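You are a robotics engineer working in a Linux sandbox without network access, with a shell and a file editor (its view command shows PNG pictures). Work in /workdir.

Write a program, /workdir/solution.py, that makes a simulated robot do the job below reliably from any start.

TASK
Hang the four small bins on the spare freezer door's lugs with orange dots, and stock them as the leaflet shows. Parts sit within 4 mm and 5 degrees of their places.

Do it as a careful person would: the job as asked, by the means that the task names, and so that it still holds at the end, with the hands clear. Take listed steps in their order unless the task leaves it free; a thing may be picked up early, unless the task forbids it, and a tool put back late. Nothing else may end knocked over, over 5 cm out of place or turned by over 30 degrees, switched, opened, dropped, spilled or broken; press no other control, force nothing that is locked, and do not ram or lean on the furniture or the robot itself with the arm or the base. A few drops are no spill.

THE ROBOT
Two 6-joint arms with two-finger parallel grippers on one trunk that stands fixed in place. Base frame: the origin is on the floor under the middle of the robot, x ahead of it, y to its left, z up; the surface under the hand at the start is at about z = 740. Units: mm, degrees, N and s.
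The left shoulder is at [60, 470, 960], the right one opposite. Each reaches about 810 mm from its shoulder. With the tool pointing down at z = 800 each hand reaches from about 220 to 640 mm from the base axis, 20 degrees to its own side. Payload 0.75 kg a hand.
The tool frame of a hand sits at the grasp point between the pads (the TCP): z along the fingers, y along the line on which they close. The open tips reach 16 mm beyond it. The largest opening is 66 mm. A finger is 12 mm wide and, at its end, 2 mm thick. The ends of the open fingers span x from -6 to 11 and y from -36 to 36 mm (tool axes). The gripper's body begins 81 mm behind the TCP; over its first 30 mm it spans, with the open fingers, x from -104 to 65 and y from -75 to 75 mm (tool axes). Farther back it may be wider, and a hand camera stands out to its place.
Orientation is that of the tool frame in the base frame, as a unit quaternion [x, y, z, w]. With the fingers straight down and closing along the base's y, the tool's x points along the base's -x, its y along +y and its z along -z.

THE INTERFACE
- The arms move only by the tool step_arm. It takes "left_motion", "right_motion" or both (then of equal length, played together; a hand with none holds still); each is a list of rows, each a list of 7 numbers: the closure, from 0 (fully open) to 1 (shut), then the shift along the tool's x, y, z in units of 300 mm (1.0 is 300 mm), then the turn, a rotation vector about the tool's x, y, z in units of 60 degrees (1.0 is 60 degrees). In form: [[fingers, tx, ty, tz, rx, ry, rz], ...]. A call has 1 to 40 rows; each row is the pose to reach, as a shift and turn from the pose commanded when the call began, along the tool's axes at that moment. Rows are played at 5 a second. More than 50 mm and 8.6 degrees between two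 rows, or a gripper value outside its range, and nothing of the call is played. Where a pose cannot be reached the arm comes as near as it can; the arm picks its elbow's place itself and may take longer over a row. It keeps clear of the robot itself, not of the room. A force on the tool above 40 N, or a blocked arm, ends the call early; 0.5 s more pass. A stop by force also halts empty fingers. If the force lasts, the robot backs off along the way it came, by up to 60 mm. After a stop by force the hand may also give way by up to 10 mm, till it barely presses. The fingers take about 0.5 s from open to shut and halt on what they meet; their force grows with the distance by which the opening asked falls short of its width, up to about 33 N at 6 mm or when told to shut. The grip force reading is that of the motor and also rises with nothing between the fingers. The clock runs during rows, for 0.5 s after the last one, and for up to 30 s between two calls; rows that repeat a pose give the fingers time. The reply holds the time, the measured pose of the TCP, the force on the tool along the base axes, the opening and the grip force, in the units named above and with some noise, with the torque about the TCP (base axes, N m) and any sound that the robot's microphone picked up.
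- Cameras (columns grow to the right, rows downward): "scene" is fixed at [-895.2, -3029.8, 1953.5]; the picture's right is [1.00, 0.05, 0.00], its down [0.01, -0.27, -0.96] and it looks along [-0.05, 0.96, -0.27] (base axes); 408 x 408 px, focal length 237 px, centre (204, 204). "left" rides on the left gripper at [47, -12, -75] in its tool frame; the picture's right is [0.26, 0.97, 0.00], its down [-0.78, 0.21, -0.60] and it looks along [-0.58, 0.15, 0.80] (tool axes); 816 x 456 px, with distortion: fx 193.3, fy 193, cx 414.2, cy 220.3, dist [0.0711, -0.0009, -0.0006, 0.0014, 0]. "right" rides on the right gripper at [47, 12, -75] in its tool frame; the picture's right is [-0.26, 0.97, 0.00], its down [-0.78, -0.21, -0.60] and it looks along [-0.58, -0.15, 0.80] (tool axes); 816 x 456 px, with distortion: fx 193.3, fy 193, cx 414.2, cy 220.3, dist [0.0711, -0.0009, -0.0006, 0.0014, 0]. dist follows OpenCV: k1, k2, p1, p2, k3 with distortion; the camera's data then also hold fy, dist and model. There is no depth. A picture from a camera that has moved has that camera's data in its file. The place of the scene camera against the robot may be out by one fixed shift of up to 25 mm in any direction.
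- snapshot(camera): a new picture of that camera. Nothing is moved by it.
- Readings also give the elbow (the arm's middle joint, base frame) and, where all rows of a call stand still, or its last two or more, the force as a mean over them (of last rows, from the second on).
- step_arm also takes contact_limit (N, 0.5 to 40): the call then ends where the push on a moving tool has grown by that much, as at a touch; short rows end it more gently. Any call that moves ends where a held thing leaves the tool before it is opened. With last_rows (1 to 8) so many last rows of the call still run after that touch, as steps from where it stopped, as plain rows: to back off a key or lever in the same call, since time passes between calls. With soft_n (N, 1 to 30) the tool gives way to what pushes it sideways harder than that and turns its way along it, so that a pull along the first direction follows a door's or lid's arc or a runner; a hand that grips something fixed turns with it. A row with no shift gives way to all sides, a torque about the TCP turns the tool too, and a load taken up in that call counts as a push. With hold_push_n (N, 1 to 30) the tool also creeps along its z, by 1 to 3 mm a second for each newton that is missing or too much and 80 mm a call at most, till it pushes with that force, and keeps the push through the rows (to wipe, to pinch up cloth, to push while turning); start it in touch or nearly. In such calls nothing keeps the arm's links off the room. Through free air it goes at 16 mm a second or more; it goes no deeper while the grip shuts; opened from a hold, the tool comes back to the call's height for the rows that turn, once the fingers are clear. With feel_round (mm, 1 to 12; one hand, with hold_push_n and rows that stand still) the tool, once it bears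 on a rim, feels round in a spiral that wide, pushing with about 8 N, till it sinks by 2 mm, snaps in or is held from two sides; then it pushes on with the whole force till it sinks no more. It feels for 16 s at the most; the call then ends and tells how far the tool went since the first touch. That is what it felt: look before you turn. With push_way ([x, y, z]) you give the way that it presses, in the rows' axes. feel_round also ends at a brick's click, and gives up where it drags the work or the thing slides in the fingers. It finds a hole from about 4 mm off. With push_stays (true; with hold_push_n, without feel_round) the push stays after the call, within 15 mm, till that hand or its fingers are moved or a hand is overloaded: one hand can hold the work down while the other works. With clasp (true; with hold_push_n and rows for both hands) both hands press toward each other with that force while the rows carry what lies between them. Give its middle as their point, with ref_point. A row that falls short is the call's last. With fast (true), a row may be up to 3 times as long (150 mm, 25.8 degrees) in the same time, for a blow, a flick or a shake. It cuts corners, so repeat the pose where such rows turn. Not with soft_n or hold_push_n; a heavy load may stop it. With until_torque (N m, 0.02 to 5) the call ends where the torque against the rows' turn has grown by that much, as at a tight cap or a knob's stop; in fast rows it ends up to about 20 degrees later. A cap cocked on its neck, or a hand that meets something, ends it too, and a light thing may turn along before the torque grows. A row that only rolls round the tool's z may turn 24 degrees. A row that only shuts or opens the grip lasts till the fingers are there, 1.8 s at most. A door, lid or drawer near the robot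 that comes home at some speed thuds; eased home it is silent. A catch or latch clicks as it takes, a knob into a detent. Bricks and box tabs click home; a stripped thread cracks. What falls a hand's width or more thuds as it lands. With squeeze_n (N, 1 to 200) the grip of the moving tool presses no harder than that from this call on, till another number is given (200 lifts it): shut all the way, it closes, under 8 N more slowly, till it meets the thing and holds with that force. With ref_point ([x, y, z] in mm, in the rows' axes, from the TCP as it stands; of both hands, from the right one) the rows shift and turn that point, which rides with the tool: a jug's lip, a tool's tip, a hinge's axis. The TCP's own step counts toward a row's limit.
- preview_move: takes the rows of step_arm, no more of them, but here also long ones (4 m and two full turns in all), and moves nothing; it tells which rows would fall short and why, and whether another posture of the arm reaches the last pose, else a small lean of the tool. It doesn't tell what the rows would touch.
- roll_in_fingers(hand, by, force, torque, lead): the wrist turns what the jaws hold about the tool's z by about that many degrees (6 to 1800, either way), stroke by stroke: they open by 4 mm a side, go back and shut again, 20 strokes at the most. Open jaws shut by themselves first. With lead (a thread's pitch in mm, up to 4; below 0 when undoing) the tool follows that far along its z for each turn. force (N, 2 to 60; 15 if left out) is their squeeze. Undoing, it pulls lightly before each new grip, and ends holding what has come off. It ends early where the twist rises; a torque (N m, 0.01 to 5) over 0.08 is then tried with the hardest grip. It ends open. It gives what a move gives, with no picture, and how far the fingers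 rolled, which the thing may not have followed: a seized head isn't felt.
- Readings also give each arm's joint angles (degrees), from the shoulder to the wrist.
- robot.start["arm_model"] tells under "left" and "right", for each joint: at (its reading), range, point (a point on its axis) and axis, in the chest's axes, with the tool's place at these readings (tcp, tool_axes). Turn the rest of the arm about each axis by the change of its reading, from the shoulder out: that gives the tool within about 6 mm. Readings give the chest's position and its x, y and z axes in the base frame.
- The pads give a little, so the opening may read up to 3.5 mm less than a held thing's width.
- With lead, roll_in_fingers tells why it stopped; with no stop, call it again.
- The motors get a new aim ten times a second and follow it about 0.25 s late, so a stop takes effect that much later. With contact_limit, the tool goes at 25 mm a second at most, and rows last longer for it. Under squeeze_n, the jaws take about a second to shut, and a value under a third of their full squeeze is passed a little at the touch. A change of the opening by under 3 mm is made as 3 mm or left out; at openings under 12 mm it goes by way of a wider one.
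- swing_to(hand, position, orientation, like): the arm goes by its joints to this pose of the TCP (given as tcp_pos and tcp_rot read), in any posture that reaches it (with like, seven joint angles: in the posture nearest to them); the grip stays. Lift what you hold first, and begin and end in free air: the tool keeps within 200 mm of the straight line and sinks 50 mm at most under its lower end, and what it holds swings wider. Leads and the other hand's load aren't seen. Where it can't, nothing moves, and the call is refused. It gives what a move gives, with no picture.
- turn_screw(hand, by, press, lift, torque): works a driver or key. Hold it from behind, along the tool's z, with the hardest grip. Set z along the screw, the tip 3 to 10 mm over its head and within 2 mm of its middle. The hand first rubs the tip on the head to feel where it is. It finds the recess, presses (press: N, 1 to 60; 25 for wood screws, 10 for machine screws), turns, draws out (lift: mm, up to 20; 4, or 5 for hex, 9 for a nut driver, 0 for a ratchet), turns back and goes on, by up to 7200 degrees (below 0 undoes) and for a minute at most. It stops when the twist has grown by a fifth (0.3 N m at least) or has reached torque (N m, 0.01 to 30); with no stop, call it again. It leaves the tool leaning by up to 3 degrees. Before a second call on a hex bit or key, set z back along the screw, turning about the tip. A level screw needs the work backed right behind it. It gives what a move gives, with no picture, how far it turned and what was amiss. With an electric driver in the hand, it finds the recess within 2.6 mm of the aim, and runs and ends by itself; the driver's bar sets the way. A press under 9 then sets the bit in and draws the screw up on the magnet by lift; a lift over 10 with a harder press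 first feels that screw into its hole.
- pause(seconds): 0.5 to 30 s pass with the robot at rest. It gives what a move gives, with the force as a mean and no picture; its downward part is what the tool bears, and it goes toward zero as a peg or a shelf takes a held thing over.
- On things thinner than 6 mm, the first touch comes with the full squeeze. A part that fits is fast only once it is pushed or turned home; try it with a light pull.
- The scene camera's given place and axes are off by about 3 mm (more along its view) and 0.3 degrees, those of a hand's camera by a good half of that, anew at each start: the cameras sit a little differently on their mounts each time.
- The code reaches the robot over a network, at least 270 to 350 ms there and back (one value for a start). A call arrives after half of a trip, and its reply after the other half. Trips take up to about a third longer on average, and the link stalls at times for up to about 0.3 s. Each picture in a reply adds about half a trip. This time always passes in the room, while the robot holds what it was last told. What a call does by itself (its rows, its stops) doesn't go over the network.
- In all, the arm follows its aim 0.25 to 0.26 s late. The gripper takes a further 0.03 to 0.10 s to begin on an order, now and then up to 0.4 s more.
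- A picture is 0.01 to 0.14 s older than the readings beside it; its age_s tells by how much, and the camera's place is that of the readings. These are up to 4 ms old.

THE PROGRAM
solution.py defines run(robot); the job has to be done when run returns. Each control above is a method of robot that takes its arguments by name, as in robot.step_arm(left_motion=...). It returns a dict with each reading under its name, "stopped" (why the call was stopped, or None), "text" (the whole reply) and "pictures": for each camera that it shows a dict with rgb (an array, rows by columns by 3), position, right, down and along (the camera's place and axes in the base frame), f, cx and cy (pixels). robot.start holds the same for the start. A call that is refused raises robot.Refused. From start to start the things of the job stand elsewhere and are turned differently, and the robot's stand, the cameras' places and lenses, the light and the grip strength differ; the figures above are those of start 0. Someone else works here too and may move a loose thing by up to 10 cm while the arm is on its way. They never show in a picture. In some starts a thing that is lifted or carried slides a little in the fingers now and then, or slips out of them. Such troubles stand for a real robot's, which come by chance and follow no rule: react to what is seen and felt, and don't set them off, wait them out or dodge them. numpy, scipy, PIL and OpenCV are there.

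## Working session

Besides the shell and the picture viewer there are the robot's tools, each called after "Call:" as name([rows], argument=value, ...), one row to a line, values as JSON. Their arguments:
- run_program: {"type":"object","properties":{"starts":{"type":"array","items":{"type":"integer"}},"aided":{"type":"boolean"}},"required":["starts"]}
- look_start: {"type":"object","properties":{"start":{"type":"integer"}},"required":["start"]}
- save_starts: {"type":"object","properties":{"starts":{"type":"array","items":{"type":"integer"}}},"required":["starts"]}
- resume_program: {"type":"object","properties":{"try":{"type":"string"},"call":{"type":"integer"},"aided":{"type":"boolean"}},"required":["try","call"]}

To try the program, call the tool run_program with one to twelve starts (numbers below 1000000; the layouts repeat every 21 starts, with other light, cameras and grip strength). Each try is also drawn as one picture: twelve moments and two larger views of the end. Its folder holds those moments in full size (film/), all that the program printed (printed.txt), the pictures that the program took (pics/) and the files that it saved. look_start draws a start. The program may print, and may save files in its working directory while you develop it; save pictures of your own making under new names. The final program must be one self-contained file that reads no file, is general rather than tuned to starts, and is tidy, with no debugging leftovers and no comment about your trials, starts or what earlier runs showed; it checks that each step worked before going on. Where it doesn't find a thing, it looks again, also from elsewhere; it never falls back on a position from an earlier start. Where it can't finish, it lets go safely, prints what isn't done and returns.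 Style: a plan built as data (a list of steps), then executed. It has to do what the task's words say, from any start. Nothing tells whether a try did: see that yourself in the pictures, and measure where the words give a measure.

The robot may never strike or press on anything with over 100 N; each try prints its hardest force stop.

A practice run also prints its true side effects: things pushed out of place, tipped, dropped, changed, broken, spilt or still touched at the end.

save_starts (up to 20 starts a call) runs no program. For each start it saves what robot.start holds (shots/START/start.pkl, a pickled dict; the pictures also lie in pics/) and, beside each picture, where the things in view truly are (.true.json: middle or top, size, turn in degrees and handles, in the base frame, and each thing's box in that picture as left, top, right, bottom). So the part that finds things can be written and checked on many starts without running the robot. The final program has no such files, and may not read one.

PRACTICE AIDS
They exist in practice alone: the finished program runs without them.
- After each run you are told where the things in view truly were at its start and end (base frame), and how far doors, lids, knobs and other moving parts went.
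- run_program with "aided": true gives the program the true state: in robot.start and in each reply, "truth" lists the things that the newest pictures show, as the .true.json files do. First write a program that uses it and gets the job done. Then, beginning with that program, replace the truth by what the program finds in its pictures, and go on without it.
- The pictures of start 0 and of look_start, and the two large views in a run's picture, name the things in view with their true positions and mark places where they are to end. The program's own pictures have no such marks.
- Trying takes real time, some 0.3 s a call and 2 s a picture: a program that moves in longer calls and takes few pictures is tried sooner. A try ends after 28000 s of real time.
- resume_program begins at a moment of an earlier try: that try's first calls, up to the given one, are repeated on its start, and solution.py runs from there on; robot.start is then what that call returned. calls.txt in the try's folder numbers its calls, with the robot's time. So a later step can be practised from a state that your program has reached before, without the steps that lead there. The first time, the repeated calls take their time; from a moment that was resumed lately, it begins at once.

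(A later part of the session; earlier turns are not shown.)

Call:
run_program(starts=[63,64,65,66,67,68,69,70,71,72,73,74])

```text
start 63: the program ran to its end; ended at 1483 s after 609 calls; force stops 0; side effects: none; picture: runs/058_start63/film.png
truly, at the start (base frame, mm): small door bin middle [397.0, 451.0, 774.0], turned -90.0 degrees; small door bin middle [397.0, 239.0, 774.0], turned -90.0 degrees; small door bin middle [503.0, 451.0, 774.0], turned -90.0 degrees; small door bin middle [503.0, 239.0, 774.0], turned -90.0 degrees; peach nectar can middle [399.0, 35.0, 793.0], turned -110.0 degrees; peach nectar can middle [399.0, -49.0, 793.0], turned -85.0 degrees; peach nectar can middle [410.0, -142.0, 793.0], turned 116.0 degrees; lemon ice carton middle [399.0, -233.0, 790.0], turned -87.0 degrees; lemon ice carton middle [475.0, -233.0, 790.0], turned 76.0 degrees; freeze pop box middle [499.0, -35.0, 793.0], turned -88.0 degrees; blue t-shirt middle [490.0, -495.0, 779.0], its own corners (two of the hem, then the upper outer ends) [[409.0, -490.0, 746.0], [485.0, -472.0, 745.0], [506.0, -593.0, 745.0], [429.0, -422.0, 747.0]], the middle of its top edge [582.0, -548.0, 746.0], 17% lying open; white tub middle [481.0, -505.0, 777.0], turned -90.0 degrees; spare freezer door middle [685.0, 116.0, 981.0], turned -90.0 degrees
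truly, at the end (base frame, mm): small door bin middle [628.0, 9.0, 1047.0], turned -90.0 degrees; small door bin middle [627.0, 8.0, 867.0], turned -90.0 degrees; small door bin middle [627.0, 222.0, 1002.0], turned -90.0 degrees; small door bin middle [627.0, 224.0, 822.0], turned -90.0 degrees; peach nectar can middle [626.0, 280.0, 845.0], turned -70.0 degrees; peach nectar can middle [627.0, 222.0, 845.0], turned -44.0 degrees; peach nectar can middle [625.0, 166.0, 845.0], turned 132.0 degrees; lemon ice carton middle [629.0, -35.0, 887.0], turned 89.0 degrees; lemon ice carton middle [627.0, 50.0, 887.0], turned 90.0 degrees; freeze pop box middle [627.0, 223.0, 1025.0], turned -90.0 degrees; blue t-shirt middle [490.0, -495.0, 779.0], its own corners (two of the hem, then the upper outer ends) [[409.0, -490.0, 746.0], [485.0, -472.0, 745.0], [506.0, -593.0, 745.0], [429.0, -422.0, 747.0]], the middle of its top edge [582.0, -548.0, 746.0], 17% lying open; white tub middle [481.0, -505.0, 777.0], turned -90.0 degrees; bin tray middle [451.0, 345.0, 747.0], turned -90.0 degrees
To hang the upper left bin: the bin is not where it should be.
All bins are hung and stocked.

start 64: the program ran to its end; ended at 1824 s after 735 calls; force stops 0; side effects: none; picture: runs/058_start64/film.png
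truly, at the start (base frame, mm): small door bin middle [397.0, 451.0, 774.0], turned -90.0 degrees; small door bin middle [397.0, 239.0, 774.0], turned -90.0 degrees; small door bin middle [503.0, 451.0, 774.0], turned -90.0 degrees; small door bin middle [503.0, 239.0, 774.0], turned -90.0 degrees; peach nectar can middle [399.0, 35.0, 793.0], turned -110.0 degrees; peach nectar can middle [399.0, -49.0, 793.0], turned -85.0 degrees; peach nectar can middle [399.0, -133.0, 793.0], turned -60.0 degrees; lemon ice carton middle [399.0, -233.0, 790.0], turned -87.0 degrees; lemon ice carton middle [484.0, -243.0, 790.0], turned 25.0 degrees; freeze pop box middle [499.0, -35.0, 793.0], turned -88.0 degrees; blue t-shirt middle [490.0, -495.0, 779.0], its own corners (two of the hem, then the upper outer ends) [[409.0, -490.0, 746.0], [485.0, -472.0, 745.0], [506.0, -593.0, 745.0], [429.0, -422.0, 747.0]], the middle of its top edge [582.0, -548.0, 746.0], 17% lying open; white tub middle [481.0, -505.0, 777.0], turned -90.0 degrees
truly, at the end (base frame, mm): small door bin middle [627.0, 10.0, 1047.0], turned -90.0 degrees; small door bin middle [627.0, 8.0, 867.0], turned -90.0 degrees; small door bin middle [627.0, 221.0, 1002.0], turned -90.0 degrees; small door bin middle [627.0, 223.0, 822.0], turned -90.0 degrees; peach nectar can middle [627.0, 280.0, 845.0], turned -68.0 degrees; peach nectar can middle [627.0, 223.0, 845.0], turned -42.0 degrees; peach nectar can middle [628.0, 166.0, 845.0], turned -37.0 degrees; lemon ice carton middle [628.0, -35.0, 887.0], turned -92.0 degrees; lemon ice carton middle [628.0, 49.0, 887.0], turned 89.0 degrees; freeze pop box middle [628.0, 223.0, 1025.0], turned -89.0 degrees; blue t-shirt middle [490.0, -495.0,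 779.0], its own corners (two of the hem, then the upper outer ends) [[409.0, -490.0, 746.0], [485.0, -472.0, 745.0], [506.0, -593.0, 745.0], [429.0, -422.0, 747.0]], the middle of its top edge [582.0, -548.0, 746.0], 17% lying open; white tub middle [481.0, -505.0, 777.0], turned -90.0 degrees; bin tray middle [451.0, 345.0, 747.0], turned -90.0 degrees
truly, parts that move: white pizza box left side turns from 90 (shut) to 0 (open) degrees: 0 at the start, 0 to 0 on the way, 0 at the end
To stand the left carton in the lower right bin: the carton sits badly in the fingers.
To stand the left carton in the lower right bin: the carton sits badly in the fingers.
To stand the left carton in the lower right bin: the carton sits badly in the fingers.
All bins are hung and stocked.

start 65: the program ran to its end; ended at 1603 s after 648 calls; force stops 0; side effects: none; picture: runs/058_start65/film.png
truly, at the start (base frame, mm): small door bin middle [397.0, 451.0, 774.0], turned -90.0 degrees; small door bin middle [397.0, 239.0, 774.0], turned -90.0 degrees; small door bin middle [503.0, 451.0, 774.0], turned -90.0 degrees; small door bin middle [503.0, 239.0, 774.0], turned -90.0 degrees; peach nectar can middle [399.0, 35.0, 793.0], turned -110.0 degrees; peach nectar can middle [399.0, -49.0, 793.0], turned -85.0 degrees; peach nectar can middle [624.0, -194.0, 789.0], turned -89.0 degrees; lemon ice carton middle [399.0, -233.0, 790.0], turned -87.0 degrees; lemon ice carton middle [488.0, -234.0, 790.0], turned 29.0 degrees; freeze pop box middle [499.0, -35.0, 793.0], turned -88.0 degrees; blue t-shirt middle [490.0, -495.0, 779.0], its own corners (two of the hem, then the upper outer ends) [[409.0, -490.0, 746.0], [485.0, -472.0, 745.0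], [506.0, -593.0, 745.0], [429.0, -422.0, 747.0]], the middle of its top edge [582.0, -548.0, 746.0], 17% lying open; white tub middle [481.0, -505.0, 777.0], turned -90.0 degrees
truly, at the end (base frame, mm): small door bin middle [627.0, 10.0, 1047.0], turned -90.0 degrees; small door bin middle [627.0, 7.0, 867.0], turned -90.0 degrees; small door bin middle [627.0, 221.0, 1002.0], turned -90.0 degrees; small door bin middle [627.0, 222.0, 822.0], turned -90.0 degrees; peach nectar can middle [627.0, 278.0, 845.0], turned -76.0 degrees; peach nectar can middle [628.0, 222.0, 845.0], turned -45.0 degrees; peach nectar can middle [629.0, 166.0, 845.0], turned -114.0 degrees; lemon ice carton middle [630.0, -34.0, 887.0], turned 89.0 degrees; lemon ice carton middle [629.0, 51.0, 887.0], turned 89.0 degrees; freeze pop box middle [628.0, 223.0, 1025.0], turned -90.0 degrees; blue t-shirt middle [490.0, -495.0, 779.0], its own corners (two of the hem, then the upper outer ends) [[409.0, -490.0, 746.0], [485.0, -472.0, 745.0], [506.0, -593.0, 745.0], [429.0, -422.0, 747.0]], the middle of its top edge [582.0, -548.0, 746.0], 17% lying open; white tub middle [481.0, -505.0, 777.0], turned -90.0 degrees; bin tray middle [451.0, 345.0, 747.0], turned -90.0 degrees
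truly, parts that move: white pizza box lid turns from 90 (shut) to 0 (open) degrees: 0 at the start, 0 to 0 on the way, 0 at the end; white pizza box left side turns from 90 (shut) to 0 (open) degrees: 0 at the start, 0 to 0 on the way, 0 at the end
To stand the right carton in the lower right bin: the carton is not where it should be.
To stand the right carton in the lower right bin: the carton sits badly in the fingers.
All bins are hung and stocked.

start 66: the program ran to its end; ended at 2162 s after 755 calls; force stops 0; side effects: none; picture: runs/058_start66/film.png
truly, at the start (base frame, mm): small door bin middle [397.0, 451.0, 774.0], turned -90.0 degrees; small door bin middle [397.0, 239.0, 774.0], turned -90.0 degrees; small door bin middle [503.0, 451.0, 774.0], turned -90.0 degrees; small door bin middle [503.0, 239.0, 774.0], turned -90.0 degrees; peach nectar can middle [416.0, 29.0, 793.0], turned 111.0 degrees; peach nectar can middle [391.0, -63.0, 793.0], turned -84.0 degrees; peach nectar can middle [376.0, -161.0, 793.0], turned -92.0 degrees; lemon ice carton middle [395.0, -247.0, 790.0], turned -86.0 degrees; lemon ice carton middle [488.0, -201.0, 790.0], turned 5.0 degrees; freeze pop box middle [491.0, -46.0, 793.0], turned -87.0 degrees; blue t-shirt middle [490.0, -495.0, 779.0], its own corners (two of the hem, then the upper outer ends) [[409.0, -490.0, 746.0], [485.0, -472.0, 745.0], [506.0, -593.0, 745.0], [429.0, -422.0, 747.0]], the middle of its top edge [582.0, -548.0, 746.0], 17% lying open; white tub middle [481.0, -505.0, 777.0], turned -90.0 degrees
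truly, at the end (base frame, mm): small door bin middle [397.0, 451.0, 774.0], turned -90.0 degrees; small door bin middle [627.0, 7.0, 867.0], turned -90.0 degrees; small door bin middle [503.0, 451.0, 774.0], turned -90.0 degrees; lemon ice carton middle [628.0, 51.0, 887.0], turned -90.0 degrees; lemon ice carton middle [450.0, -169.0, 765.0], turned -34.0 degrees; freeze pop box middle [490.0, -45.0, 793.0], turned -87.0 degrees; blue t-shirt middle [490.0, -495.0, 779.0], its own corners (two of the hem, then the upper outer ends) [[409.0, -490.0, 746.0], [485.0, -472.0, 745.0], [506.0, -593.0, 745.0], [429.0, -422.0, 747.0]], the middle of its top edge [582.0, -548.0, 746.0], 17% lying open; white tub middle [481.0, -505.0, 777.0], turned -90.0 degrees; bin tray middle [451.0, 345.0, 747.0], turned -90.0 degrees
truly, parts that move: white pizza box left side turns from 90 (shut) to 0 (open) degrees: 0 at the start, 0 to 0 on the way, 0 at the end
To stand the left can in the lower left bin: the can is not where it should be.
To stand the left can in the lower left bin: the can does not go down.
To stand the left carton in the lower right bin: the left arm was stopped: stopped in row 10 (left hand): the held thing left the tool; the commanded pose is now the measured one.
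To stand the right carton in the lower right bin: the right arm was stopped: stopped in row 7 (right hand): the held thing left the tool; the commanded pose is now the measured one.
To stand the right carton in the lower right bin: no loose carton is in sight.
To stand the right carton in the lower right bin: no loose carton is in sight.
To stand the right carton in the lower right bin: no loose carton is in sight.
To stand the right carton in the lower right bin: no loose carton is in sight.
To stand the right carton in the lower right bin: no loose carton is in sight.
To stand the right carton in the lower right bin: no loose carton is in sight.
Giving up: could not stand the right carton in the lower right bin.
Not done: stand the right carton in the lower right bin; hang the upper left bin; hang the upper right bin; stand the box in the upper left bin.

start 67: the program ran to its end; ended at 1685 s after 680 calls; force stops 0; side effects: none; picture: runs/058_start67/film.png
truly, at the start (base frame, mm): small door bin middle [397.0, 451.0, 774.0], turned -90.0 degrees; small door bin middle [397.0, 239.0, 774.0], turned -90.0 degrees; small door bin middle [503.0, 451.0, 774.0], turned -90.0 degrees; small door bin middle [503.0, 239.0, 774.0], turned -90.0 degrees; peach nectar can middle [399.0, 35.0, 793.0], turned -110.0 degrees; peach nectar can middle [399.0, -49.0, 793.0], turned -85.0 degrees; peach nectar can middle [426.0, -127.0, 793.0], turned 5.0 degrees; lemon ice carton middle [399.0, -233.0, 790.0], turned -87.0 degrees; lemon ice carton middle [611.0, -202.0, 786.0], turned -120.0 degrees; freeze pop box middle [499.0, -35.0, 793.0], turned -88.0 degrees; blue t-shirt middle [490.0, -495.0, 779.0], its own corners (two of the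 hem, then the upper outer ends) [[409.0, -490.0, 746.0], [485.0, -472.0, 745.0], [506.0, -593.0, 745.0], [429.0, -422.0, 747.0]], the middle of its top edge [582.0, -548.0, 746.0], 17% lying open; white tub middle [481.0, -505.0, 777.0], turned -90.0 degrees; spare freezer door middle [685.0, 116.0, 981.0], turned -90.0 degrees
truly, at the end (base frame, mm): small door bin middle [627.0, 7.0, 1047.0], turned -90.0 degrees; small door bin middle [627.0, 7.0, 867.0], turned -90.0 degrees; small door bin middle [627.0, 222.0, 1002.0], turned -90.0 degrees; small door bin middle [627.0, 222.0, 822.0], turned -90.0 degrees; peach nectar can middle [627.0, 279.0, 845.0], turned -61.0 degrees; peach nectar can middle [628.0, 222.0, 845.0], turned -43.0 degrees; peach nectar can middle [629.0, 166.0, 845.0], turned 36.0 degrees; lemon ice carton middle [629.0, -34.0, 887.0], turned -91.0 degrees; lemon ice carton middle [628.0, 51.0, 887.0], turned -90.0 degrees; freeze pop box middle [628.0, 224.0, 1025.0], turned -89.0 degrees; blue t-shirt middle [490.0, -495.0, 779.0], its own corners (two of the hem, then the upper outer ends) [[409.0, -490.0, 746.0], [485.0, -472.0, 745.0], [506.0, -593.0, 745.0], [429.0, -422.0, 747.0]], the middle of its top edge [582.0, -548.0, 746.0], 17% lying open; white tub middle [481.0, -505.0, 777.0], turned -90.0 degrees; bin tray middle [451.0, 345.0, 747.0], turned -90.0 degrees
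To stand the right can in the lower left bin: the left arm was stopped: stopped in row 5 (left hand): the held thing left the tool; the commanded pose is now the measured one.
To stand the left carton in the lower right bin: the carton sits badly in the fingers.
To hang the upper left bin: the left arm was stopped: stopped in row 12 (left hand): the held thing left the tool; the commanded pose is now the measured one.
All bins are hung and stocked.

start 68: the program ran to its end; ended at 1219 s after 490 calls; force stops 0; side effects: none; picture: runs/058_start68/film.png
truly, at the start (base frame, mm): small door bin middle [397.0, 451.0, 774.0], turned -90.0 degrees; small door bin middle [397.0, 239.0, 774.0], turned -90.0 degrees; small door bin middle [503.0, 451.0, 774.0], turned -90.0 degrees; small door bin middle [503.0, 239.0, 774.0], turned -90.0 degrees; peach nectar can middle [399.0, 35.0, 793.0], turned -110.0 degrees; peach nectar can middle [399.0, -49.0, 793.0], turned -85.0 degrees; peach nectar can middle [380.0, -145.0, 793.0], turned 156.0 degrees; lemon ice carton middle [399.0, -233.0, 790.0], turned -87.0 degrees; lemon ice carton middle [508.0, -202.0, 790.0], turned -98.0 degrees; freeze pop box middle [499.0, -35.0, 793.0], turned -88.0 degrees; blue t-shirt middle [490.0, -495.0, 779.0], its own corners (two of the hem, then the upper outer ends) [[409.0, -490.0, 746.0], [485.0, -472.0, 745.0], [506.0, -593.0, 745.0], [429.0, -422.0, 747.0]], the middle of its top edge [582.0, -548.0, 746.0], 17% lying open; white tub middle [481.0, -505.0, 777.0], turned -90.0 degrees
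truly, at the end (base frame, mm): small door bin middle [628.0, 9.0, 1047.0], turned -90.0 degrees; small door bin middle [627.0, 7.0, 867.0], turned -90.0 degrees; small door bin middle [627.0, 223.0, 1002.0], turned -90.0 degrees; small door bin middle [627.0, 224.0, 822.0], turned -90.0 degrees; peach nectar can middle [629.0, 279.0, 845.0], turned -77.0 degrees; peach nectar can middle [627.0, 223.0, 845.0], turned -40.0 degrees; peach nectar can middle [628.0, 166.0, 845.0], turned -178.0 degrees; lemon ice carton middle [629.0, -35.0, 887.0], turned 91.0 degrees; lemon ice carton middle [628.0, 50.0, 887.0], turned -90.0 degrees; freeze pop box middle [629.0, 225.0, 1025.0], turned -90.0 degrees; blue t-shirt middle [490.0, -495.0, 779.0], its own corners (two of the hem, then the upper outer ends) [[409.0, -490.0, 746.0], [485.0, -472.0, 745.0], [506.0, -593.0, 745.0], [429.0, -422.0, 747.0]], the middle of its top edge [582.0, -548.0, 746.0], 17% lying open; white tub middle [481.0, -505.0, 777.0], turned -90.0 degrees; bin tray middle [451.0, 345.0, 747.0], turned -90.0 degrees
All bins are hung and stocked.

start 69: the program ran to its end; ended at 1629 s after 671 calls; force stops 0; side effects: none; picture: runs/058_start69/film.png
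truly, at the start (base frame, mm): small door bin middle [397.0, 451.0, 774.0], turned -90.0 degrees; small door bin middle [397.0, 239.0, 774.0], turned -90.0 degrees; small door bin middle [503.0, 451.0, 774.0], turned -90.0 degrees; small door bin middle [503.0, 239.0, 774.0], turned -90.0 degrees; peach nectar can middle [395.0, 23.0, 793.0], turned -109.0 degrees; peach nectar can middle [396.0, -61.0, 793.0], turned -84.0 degrees; peach nectar can middle [622.0, -231.0, 789.0], turned 156.0 degrees; lemon ice carton middle [398.0, -245.0, 790.0], turned -86.0 degrees; lemon ice carton middle [501.0, -229.0, 790.0], turned -177.0 degrees; freeze pop box middle [496.0, -45.0, 793.0], turned -87.0 degrees; blue t-shirt middle [490.0, -495.0, 779.0], its own corners (two of the hem, then the upper outer ends) [[409.0, -490.0, 746.0], [485.0, -472.0, 745.0], [506.0, -593.0, 745.0], [429.0, -422.0, 747.0]], the middle of its top edge [582.0, -548.0, 746.0], 17% lying open; white tub middle [481.0, -505.0, 777.0], turned -90.0 degrees
truly, at the end (base frame, mm): small door bin middle [627.0, 10.0, 1047.0], turned -90.0 degrees; small door bin middle [627.0, 7.0, 867.0], turned -90.0 degrees; small door bin middle [627.0, 223.0, 1002.0], turned -90.0 degrees; small door bin middle [627.0, 222.0, 822.0], turned -90.0 degrees; peach nectar can middle [626.0, 280.0, 845.0], turned -69.0 degrees; peach nectar can middle [628.0, 223.0, 845.0], turned -38.0 degrees; peach nectar can middle [629.0, 165.0, 845.0], turned 173.0 degrees; lemon ice carton middle [628.0, -34.0, 887.0], turned 90.0 degrees; lemon ice carton middle [627.0, 50.0, 887.0], turned -89.0 degrees; freeze pop box middle [626.0, 223.0, 1025.0], turned -90.0 degrees; blue t-shirt middle [490.0, -495.0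, 779.0], its own corners (two of the hem, then the upper outer ends) [[409.0, -490.0, 746.0], [485.0, -472.0, 745.0], [506.0, -593.0, 745.0], [429.0, -422.0, 747.0]], the middle of its top edge [582.0, -548.0, 746.0], 17% lying open; white tub middle [481.0, -505.0, 777.0], turned -90.0 degrees; bin tray middle [451.0, 345.0, 747.0], turned -90.0 degrees
truly, parts that move: white pizza box back wall turns from 90 (shut) to 0 (open) degrees: -0 at the start, -0 to -0 on the way, -0 at the end; white pizza box left lid wing turns from 90 (shut) to 0 (open) degrees: 0 at the start, 0 to 0 on the way, 0 at the end; white pizza box left side turns from 90 (shut) to 0 (open) degrees: 0 at the start, 0 to 0 on the way, 0 at the end
To stand the right carton in the lower right bin: the carton sits badly in the fingers.
All bins are hung and stocked.

start 70: the program ran to its end; ended at 1577 s after 636 calls; force stops 0; side effects: none; picture: runs/058_start70/film.png
truly, at the start (base frame, mm): small door bin middle [390.0, 439.0, 774.0], turned -89.0 degrees; small door bin middle [393.0, 227.0, 774.0], turned -89.0 degrees; small door bin middle [496.0, 441.0, 774.0], turned -89.0 degrees; small door bin middle [499.0, 229.0, 774.0], turned -89.0 degrees; peach nectar can middle [399.0, 35.0, 793.0], turned -110.0 degrees; peach nectar can middle [399.0, -49.0, 793.0], turned -85.0 degrees; peach nectar can middle [601.0, -211.0, 789.0], turned -89.0 degrees; lemon ice carton middle [398.0, -218.0, 790.0], turned 160.0 degrees; lemon ice carton middle [488.0, -199.0, 790.0], turned 98.0 degrees; freeze pop box middle [499.0, -35.0, 793.0], turned -88.0 degrees; blue t-shirt middle [490.0, -495.0, 779.0], its own corners (two of the hem, then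 the upper outer ends) [[409.0, -490.0, 746.0], [485.0, -472.0, 745.0], [506.0, -593.0, 745.0], [429.0, -422.0, 747.0]], the middle of its top edge [582.0, -548.0, 746.0], 17% lying open; white tub middle [481.0, -505.0, 777.0], turned -90.0 degrees
truly, at the end (base frame, mm): small door bin middle [628.0, 8.0, 1047.0], turned -90.0 degrees; small door bin middle [627.0, 9.0, 867.0], turned -90.0 degrees; small door bin middle [627.0, 224.0, 1002.0], turned -90.0 degrees; small door bin middle [627.0, 223.0, 822.0], turned -90.0 degrees; peach nectar can middle [627.0, 280.0, 845.0], turned -75.0 degrees; peach nectar can middle [628.0, 223.0, 845.0], turned -44.0 degrees; peach nectar can middle [628.0, 167.0, 845.0], turned -93.0 degrees; lemon ice carton middle [627.0, 50.0, 887.0], turned -90.0 degrees; lemon ice carton middle [628.0, -34.0, 887.0], turned 89.0 degrees; freeze pop box middle [628.0, 225.0, 1025.0], turned -89.0 degrees; blue t-shirt middle [490.0, -495.0, 779.0], its own corners (two of the hem, then the upper outer ends) [[409.0, -490.0, 746.0], [485.0, -472.0, 745.0], [506.0, -593.0, 745.0], [429.0, -422.0, 747.0]], the middle of its top edge [582.0, -548.0, 746.0], 17% lying open; white tub middle [481.0, -505.0, 777.0], turned -90.0 degrees; bin tray middle [445.0, 334.0, 747.0], turned -89.0 degrees
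All bins are hung and stocked.

start 71: the program ran to its end; ended at 1179 s after 486 calls; force stops 0; side effects: none; picture: runs/058_start71/film.png
truly, at the start (base frame, mm): small door bin middle [387.0, 423.0, 774.0], turned -89.0 degrees; small door bin middle [392.0, 211.0, 774.0], turned -89.0 degrees; small door bin middle [493.0, 426.0, 774.0], turned -89.0 degrees; small door bin middle [498.0, 214.0, 774.0], turned -89.0 degrees; peach nectar can middle [399.0, 35.0, 793.0], turned -110.0 degrees; peach nectar can middle [399.0, -49.0, 793.0], turned -85.0 degrees; peach nectar can middle [399.0, -133.0, 793.0], turned -60.0 degrees; lemon ice carton middle [399.0, -233.0, 790.0], turned -87.0 degrees; lemon ice carton middle [499.0, -209.0, 790.0], turned -92.0 degrees; freeze pop box middle [499.0, -35.0, 793.0], turned -88.0 degrees; blue t-shirt middle [490.0, -495.0, 779.0], its own corners (two of the hem, then the upper outer ends) [[409.0, -490.0, 746.0], [485.0, -472.0, 745.0], [506.0, -593.0, 745.0], [429.0, -422.0, 747.0]], the middle of its top edge [582.0, -548.0, 746.0], 17% lying open; white tub middle [481.0, -505.0, 777.0], turned -90.0 degrees
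truly, at the end (base frame, mm): small door bin middle [628.0, 7.0, 1047.0], turned -90.0 degrees; small door bin middle [627.0, 7.0, 867.0], turned -90.0 degrees; small door bin middle [627.0, 221.0, 1002.0], turned -90.0 degrees; small door bin middle [627.0, 223.0, 822.0], turned -90.0 degrees; peach nectar can middle [627.0, 279.0, 845.0], turned -75.0 degrees; peach nectar can middle [627.0, 223.0, 845.0], turned -40.0 degrees; peach nectar can middle [629.0, 167.0, 845.0], turned -33.0 degrees; lemon ice carton middle [628.0, -36.0, 887.0], turned -91.0 degrees; lemon ice carton middle [628.0, 51.0, 887.0], turned -89.0 degrees; freeze pop box middle [627.0, 223.0, 1025.0], turned -90.0 degrees; blue t-shirt middle [490.0, -495.0, 779.0], its own corners (two of the hem, then the upper outer ends) [[409.0, -490.0, 746.0], [485.0, -472.0, 745.0], [506.0, -593.0, 745.0], [429.0, -422.0, 747.0]], the middle of its top edge [582.0, -548.0, 746.0], 17% lying open; white tub middle [481.0, -505.0, 777.0], turned -90.0 degrees; bin tray middle [444.0, 318.0, 747.0], turned -89.0 degrees
All bins are hung and stocked.

start 72: the program ran to its end; ended at 1280 s after 546 calls; force stops 0; side effects: none; picture: runs/058_start72/film.png
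truly, at the start (base frame, mm): small door bin middle [397.0, 451.0, 774.0], turned -90.0 degrees; small door bin middle [397.0, 239.0, 774.0], turned -90.0 degrees; small door bin middle [503.0, 451.0, 774.0], turned -90.0 degrees; small door bin middle [503.0, 239.0, 774.0], turned -90.0 degrees; peach nectar can middle [397.0, 40.0, 793.0], turned -112.0 degrees; peach nectar can middle [394.0, -44.0, 793.0], turned -87.0 degrees; peach nectar can middle [406.0, -126.0, 793.0], turned -159.0 degrees; lemon ice carton middle [388.0, -228.0, 790.0], turned -89.0 degrees; lemon ice carton middle [488.0, -207.0, 790.0], turned -94.0 degrees; freeze pop box middle [495.0, -33.0, 793.0], turned -90.0 degrees; blue t-shirt middle [490.0, -495.0, 779.0], its own corners (two of the hem, then the upper outer ends) [[409.0, -490.0, 746.0], [485.0, -472.0, 745.0], [506.0, -593.0, 745.0], [429.0, -422.0, 747.0]], the middle of its top edge [582.0, -548.0, 746.0], 17% lying open; white tub middle [481.0, -505.0, 777.0], turned -90.0 degrees
truly, at the end (base frame, mm): small door bin middle [628.0, 8.0, 1047.0], turned -90.0 degrees; small door bin middle [627.0, 7.0, 867.0], turned -90.0 degrees; small door bin middle [627.0, 223.0, 1002.0], turned -90.0 degrees; small door bin middle [627.0, 224.0, 822.0], turned -90.0 degrees; peach nectar can middle [626.0, 281.0, 845.0], turned -78.0 degrees; peach nectar can middle [627.0, 225.0, 845.0], turned -33.0 degrees; peach nectar can middle [628.0, 167.0, 845.0], turned -133.0 degrees; lemon ice carton middle [627.0, -34.0, 887.0], turned -90.0 degrees; lemon ice carton middle [628.0, 50.0, 887.0], turned -90.0 degrees; freeze pop box middle [628.0, 223.0, 1025.0], turned -90.0 degrees; blue t-shirt middle [490.0, -495.0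, 779.0], its own corners (two of the hem, then the upper outer ends) [[409.0, -490.0, 746.0], [485.0, -472.0, 745.0], [506.0, -593.0, 745.0], [429.0, -422.0, 747.0]], the middle of its top edge [582.0, -548.0, 746.0], 17% lying open; white tub middle [481.0, -505.0, 777.0], turned -90.0 degrees; bin tray middle [451.0, 345.0, 747.0], turned -90.0 degrees
All bins are hung and stocked.

start 73: the program ran to its end; ended at 1663 s after 668 calls; force stops 0; side effects: none; picture: runs/058_start73/film.png
truly, at the start (base frame, mm): small door bin middle [397.0, 501.0, 774.0], turned -90.0 degrees; small door bin middle [397.0, 289.0, 774.0], turned -90.0 degrees; small door bin middle [503.0, 501.0, 774.0], turned -90.0 degrees; small door bin middle [503.0, 289.0, 774.0], turned -90.0 degrees; peach nectar can middle [399.0, 85.0, 793.0], turned -110.0 degrees; peach nectar can middle [399.0, 1.0, 793.0], turned -85.0 degrees; peach nectar can middle [522.0, -121.0, 793.0], turned 84.0 degrees; lemon ice carton middle [399.0, -183.0, 790.0], turned -87.0 degrees; lemon ice carton middle [393.0, -264.0, 786.0], turned -4.0 degrees; freeze pop box middle [499.0, 15.0, 793.0], turned -88.0 degrees; blue t-shirt middle [490.0, -445.0, 779.0], its own corners (two of the hem, then the upper outer ends) [[409.0, -440.0, 746.0], [485.0, -422.0, 745.0], [506.0, -543.0, 745.0], [429.0, -372.0, 747.0]], the middle of its top edge [582.0, -498.0, 746.0], 17% lying open; white tub middle [481.0, -455.0, 777.0], turned -90.0 degrees; spare freezer door middle [685.0, 166.0, 981.0], turned -90.0 degrees
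truly, at the end (base frame, mm): small door bin middle [627.0, 60.0, 1047.0], turned -90.0 degrees; small door bin middle [627.0, 57.0, 867.0], turned -90.0 degrees; small door bin middle [627.0, 273.0, 1002.0], turned -90.0 degrees; small door bin middle [627.0, 271.0, 822.0], turned -90.0 degrees; peach nectar can middle [627.0, 272.0, 845.0], turned -95.0 degrees; peach nectar can middle [627.0, 329.0, 845.0], turned -46.0 degrees; peach nectar can middle [627.0, 215.0, 845.0], turned 125.0 degrees; lemon ice carton middle [628.0, 101.0, 887.0], turned -89.0 degrees; lemon ice carton middle [627.0, 14.0, 887.0], turned 90.0 degrees; freeze pop box middle [627.0, 274.0, 1025.0], turned -91.0 degrees; blue t-shirt middle [490.0, -445.0, 779.0], its own corners (two of the hem, then the upper outer ends) [[409.0, -440.0, 746.0], [485.0, -422.0, 745.0], [506.0, -543.0, 745.0], [429.0, -372.0, 747.0]], the middle of its top edge [582.0, -498.0, 746.0], 17% lying open; white tub middle [481.0, -455.0, 777.0], turned -90.0 degrees; bin tray middle [451.0, 395.0, 747.0], turned -90.0 degrees
To hang the upper left bin: the bin is not where it should be.
All bins are hung and stocked.

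start 74: the program ran to its end; ended at 2003 s after 800 calls; force stops 0; side effects: none; picture: runs/058_start74/film.png
truly, at the start (base frame, mm): small door bin middle [397.0, 451.0, 774.0], turned -90.0 degrees; small door bin middle [397.0, 239.0, 774.0], turned -90.0 degrees; small door bin middle [503.0, 451.0, 774.0], turned -90.0 degrees; small door bin middle [503.0, 239.0, 774.0], turned -90.0 degrees; peach nectar can middle [399.0, 35.0, 793.0], turned -110.0 degrees; peach nectar can middle [399.0, -49.0, 793.0], turned -85.0 degrees; peach nectar can middle [382.0, -139.0, 793.0], turned -137.0 degrees; lemon ice carton middle [606.0, -185.0, 786.0], turned 66.0 degrees; lemon ice carton middle [496.0, -239.0, 790.0], turned -126.0 degrees; freeze pop box middle [499.0, -35.0, 793.0], turned -88.0 degrees; blue t-shirt middle [490.0, -495.0, 779.0], its own corners (two of the hem, then the upper outer ends) [[409.0, -490.0, 746.0], [485.0, -472.0, 745.0], [506.0, -593.0, 745.0], [429.0, -422.0, 747.0]], the middle of its top edge [582.0, -548.0, 746.0], 17% lying open; white tub middle [481.0, -505.0, 777.0], turned -90.0 degrees
truly, at the end (base frame, mm): small door bin middle [628.0, 8.0, 1047.0], turned -90.0 degrees; small door bin middle [627.0, 7.0, 867.0], turned -90.0 degrees; small door bin middle [627.0, 221.0, 1002.0], turned -90.0 degrees; small door bin middle [627.0, 222.0, 822.0], turned -90.0 degrees; peach nectar can middle [627.0, 278.0, 845.0], turned -66.0 degrees; peach nectar can middle [626.0, 223.0, 845.0], turned -43.0 degrees; peach nectar can middle [628.0, 165.0, 845.0], turned -111.0 degrees; lemon ice carton middle [628.0, -35.0, 887.0], turned 90.0 degrees; lemon ice carton middle [626.0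, 51.0, 887.0], turned -89.0 degrees; freeze pop box middle [627.0, 222.0, 1025.0], turned -90.0 degrees; blue t-shirt middle [490.0, -495.0, 779.0], its own corners (two of the hem, then the upper outer ends) [[409.0, -490.0, 746.0], [485.0, -472.0, 745.0], [506.0, -593.0, 745.0], [429.0, -422.0, 747.0]], the middle of its top edge [582.0, -548.0, 746.0], 17% lying open; white tub middle [481.0, -505.0, 777.0], turned -90.0 degrees; bin tray middle [451.0, 345.0, 747.0], turned -90.0 degrees
truly, parts that move: white pizza box left side turns from 90 (shut) to 0 (open) degrees: 0 at the start, 0 to 0 on the way, 0 at the end
To hang the lower right bin: the bin is not where it should be.
To stand the right carton in the lower right bin: the right arm cannot go straight to its goal.
To stand the right carton in the lower right bin: the right arm cannot go straight to its goal.
All bins are hung and stocked.
```

```bash
cd /workdir; cmp solution.py sol_final_v3.py && echo same; ls runs | tail -14; cat runs/058_start66/printed.txt; grep -n -i "left the tool\|thud" runs/058_start66/calls.txt | cut -c1-260; cat src/c_shape.py
```

```text
same
057_start46
057_start59
058_start63
058_start64
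058_start65
058_start66
058_start67
058_start68
058_start69
058_start70
058_start71
058_start72
058_start73
058_start74
To stand the left can in the lower left bin: the can is not where it should be.
To stand the left can in the lower left bin: the can does not go down.
To stand the left carton in the lower right bin: the left arm was stopped: stopped in row 10 (left hand): the held thing left the tool; the commanded pose is now the measured one.
To stand the right carton in the lower right bin: the right arm was stopped: stopped in row 7 (right hand): the held thing left the tool; the commanded pose is now the measured one.
To stand the right carton in the lower right bin: no loose carton is in sight.
To stand the right carton in the lower right bin: no loose carton is in sight.
To stand the right carton in the lower right bin: no loose carton is in sight.
To stand the right carton in the lower right bin: no loose carton is in sight.
To stand the right carton in the lower right bin: no loose carton is in sight.
To stand the right carton in the lower right bin: no loose carton is in sight.
Giving up: could not stand the right carton in the lower right bin.
Not done: stand the right carton in the lower right bin; hang the upper left bin; hang the upper right bin; stand the box in the upper left bin.
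from b_solid import *

# ------------------------------------------------------------------ things

BLUE, ORANGE, YELLOW, GREEN, PURPLE, GREY = range(6)


def edge_marks(solid, tint, along=None):
    """Marks on a solid's edges: point, direction, two face normals, outward way and tint."""
    return [np.r_[point, unit(b - a), first, second, first + second, tint]
            for a, b, first, second in solid.edges()
            if along is None or abs(unit(b - a) @ unit(along)) > 0.99
            for point in spaced(a, b, 4)]


def print_marks(a, b, normal, outward, tint):
    """Marks on the border of a colour printed on a face."""
    return [np.r_[point, unit(np.subtract(b, a)), normal, 0, 0, 0, outward, tint]
            for point in spaced(a, b, 4)]


def patches(xs, ys, zs, normal, tint, sign=1):
    """Spots of known colour: point, normal, tint, and whether they have it (1) or lack it (-1)."""
    return [np.r_[point, normal, tint, sign] for point in itertools.product(xs, ys, zs)]


class Shape:
    """A kind of thing. Its origin is under its middle; x points into the door when in place."""

    def __init__(self, name, size, weight, tint, heart, symmetry, solids, marks, coat, width, squeeze, give=0.0):
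        self.name, self.size, self.tint, self.symmetry = name, np.array(size, float), tint, symmetry
        self.solids, self.marks, self.coat = solids, np.array(marks), np.array(coat)
        self.weight = weight    # N
        self.heart = heart    # a point that shows the tint from most sides
        self.skin = np.vstack([solid.skin(14) for solid in solids])
        self.middle = shift(0, 0, size[2] / 2)
        self.width = width    # the least and the greatest opening of fingers that hold it
        self.squeeze = squeeze    # the grip (N) that it bears, which makes it thinner by give (mm)
        self.gripped = copy.copy(self)
        self.gripped.marks = self.marks * np.r_[1 - give / size[0], np.ones(15)]

    def apart(self, a, b):
        """How far two poses of this shape differ: the larger of mm between the middles, and degrees."""
        move = inv(a @ self.middle) @ b @ self.middle
        period = self.symmetry or 1e-3
        return max(norm(move[:3, 3]), tilt_of(move), abs((heading_of(move) + period / 2) % period - period / 2))


def bin_shape():
    corner = [(-30.5 - 8.3 * np.sin(a), 79 + 8.3 * np.cos(a), 56.7) for a in np.linspace(0, np.pi / 2, 4)]
    half = np.array([(-11, 87.3, 56.7)] + corner)
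    rim = np.vstack([half, half[::-1] * [1, -1, 1]])
    marks, coat = [], []
    for a, b in zip(rim, rim[1:]):
        marks += edge_marks(Solid((rod(a, b, 2.85).corners - a) * [1, 1, 1.11] + a), BLUE, along=b - a)
        coat += [np.r_[point, 0, 0, 0, BLUE, 1] for point in spaced(a, b, 12) if norm(b - a) > 8]
    walls = [block((-40, 42), (-88, 88), (0, 3)), block((-42, -36), (-90, 90), (0, 60)),
             block((39, 42), (-88, 88), (0, 60))]
    for side in (1, -1):
        ys = (side * 88, side * 96.5)
        marks += edge_marks(block((5, 30), ys, (49, 54)), BLUE)
        marks += edge_marks(block((23, 30), ys, (37, 49)), BLUE, along=np.array([0, 0, 1]))
        coat += patches((9, 17, 26), [side * 92], [52], (0, 0, 0), BLUE)
        coat += patches((-3, 37), [side * 87], [56.7], (0, 0, 0), BLUE, -1)
        walls += [block((-40, 42), (side * 85, side * 88), (0, 60)), block((5, 30), ys, (49, 54))]
    coat += patches((-52, -25), (-60, -20, 20, 60), [56.7], (0, 0, 0), BLUE, -1)
    return Shape("bin", (84, 193, 60), 1.0, BLUE, (-38.8, 0, 56.7), 360, walls, marks, coat, (1.2, 8), 200)


def can_shape():
    label = rod((0, 0, 37), (0, 0, 87.3), 26, 40)
    marks, coat = edge_marks(label, ORANGE, along=np.array([0, 0, 1])), []
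    for a, b, first, second in label.edges():
        if abs(a[2] - b[2]) < 1:
            side, cap = sorted((first, second), key=lambda normal: abs(normal[2]))
            marks += print_marks(a, b, side, cap, ORANGE)
            if cap[2] > 0:
                marks += print_marks(*(np.array([a, b]) * [0.965, 0.965, 0] + [0, 0, 97.8]), cap, side, GREY)
    for angle in np.radians(np.arange(0, 360, 30)):
        x, y = np.cos(angle), np.sin(angle)
        coat += patches([26 * x], [26 * y], (46, 74, 82), (x, y, 0), ORANGE)
        coat += patches([18 * x], [18 * y], [98], (0, 0, 1), ORANGE, -1)
    body = rod((0, 0, 0), (0, 0, 98), 26.3, 16)
    return Shape("can", (52, 52, 98), 2.0, ORANGE, (0, 0, 62), 0, [body], marks, coat, (42, 55), 24)


def pack_shape(name, size, weight, tint, band=None):
    x, y, z = size[0] / 2, size[1] / 2, size[2]
    body = block((-x, x), (-y, y), (0, z))
    xs, ys = np.linspace(4 - x, x - 4, 3), np.linspace(4 - y, y - 4, 6)
    marks = edge_marks(block((0.35 - x, x - 0.35), (0.35 - y, y - 0.35), (1, z - 0.8)), tint)
    coat = patches(xs, ys, [z], (0, 0, 1), tint)
    for side in (1, -1):
        coat += patches(xs, [side * y], (25, z - 35, z - 8), (0, side, 0), tint)
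        if band:
            coat += patches([side * x], ys, (20, band - 8), (side, 0, 0), tint)
            coat += patches([side * x], ys[[0, -1]], (band + 4, z - 4), (side, 0, 0), GREEN)
            for height, way in ((band, -1), (z - 0.9, 1)):
                marks += print_marks((side * x, -y, height), (side * x, y, height), (side, 0, 0),
                                     (-0.01 * side, 0, way), GREEN)
        else:
            coat += patches([side * x], ys, [z - 5], (side, 0, 0), tint)
    return Shape(name, size, weight, tint, (0, 0, 50), 180, [body], marks, coat, (2 * x - 8, 2 * x + 14), 15, 2.4)


BIN, CAN = bin_shape(), can_shape()
CARTON = pack_shape("carton", (42, 76, 92), 2.0, YELLOW, band=64.3)
BOX = pack_shape("box", (46, 158, 98), 5.0, PURPLE)

# The door, in its own frame (see DOT_SITES).
COLUMNS = (107.5, -107.5)    # the middles between the ribs, left and right
LUG_HEIGHTS = 95.0 + 45.0 * np.arange(8)
DOOR_BODY = ([block((44, 90), (-240, 240), (0, 482))]
             + [block((0, 44), ys, (0, 482)) for ys in ((-224, -206), (-9, 9), (206, 224))])
DOOR_PARTS = ([block((11.5, 44), (-224, 224), (455.5, 482)), block((30, 44), (-224, 224), (0, 50))]
              + [block((-56, 174), ys, (0, 24)) for ys in ((-216, -170), (170, 216))]
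              + [block((10, 23), ys, (z - 5, z + 5)) for z in LUG_HEIGHTS
                 for ys in ((-206, -197.5), (-17.5, 17.5), (197.5, 206))])


class Thing:
    """One bin, can, carton or box, and where it was last seen."""

    def __init__(self, shape, pose):
        self.shape, self.pose = shape, pose
        self.home = pose    # where it last stood on the table
        self.step = None    # the step that has put it on the door
        self.seen = True    # whether it has been seen since a hand last moved it
        self.nudges, self.slack = 0, 1.0    # how often it was nudged, and how far (mm) it trails a fingertip

    @property
    def solids(self):
        return [solid.moved(self.pose) for solid in self.shape.solids]

    @property
    def stands(self):
        """Whether it stands upright on the table or a tray."""
        return self.pose[2, 3] < TABLE + 8 and tilt_of(self.pose) < 1.5
```

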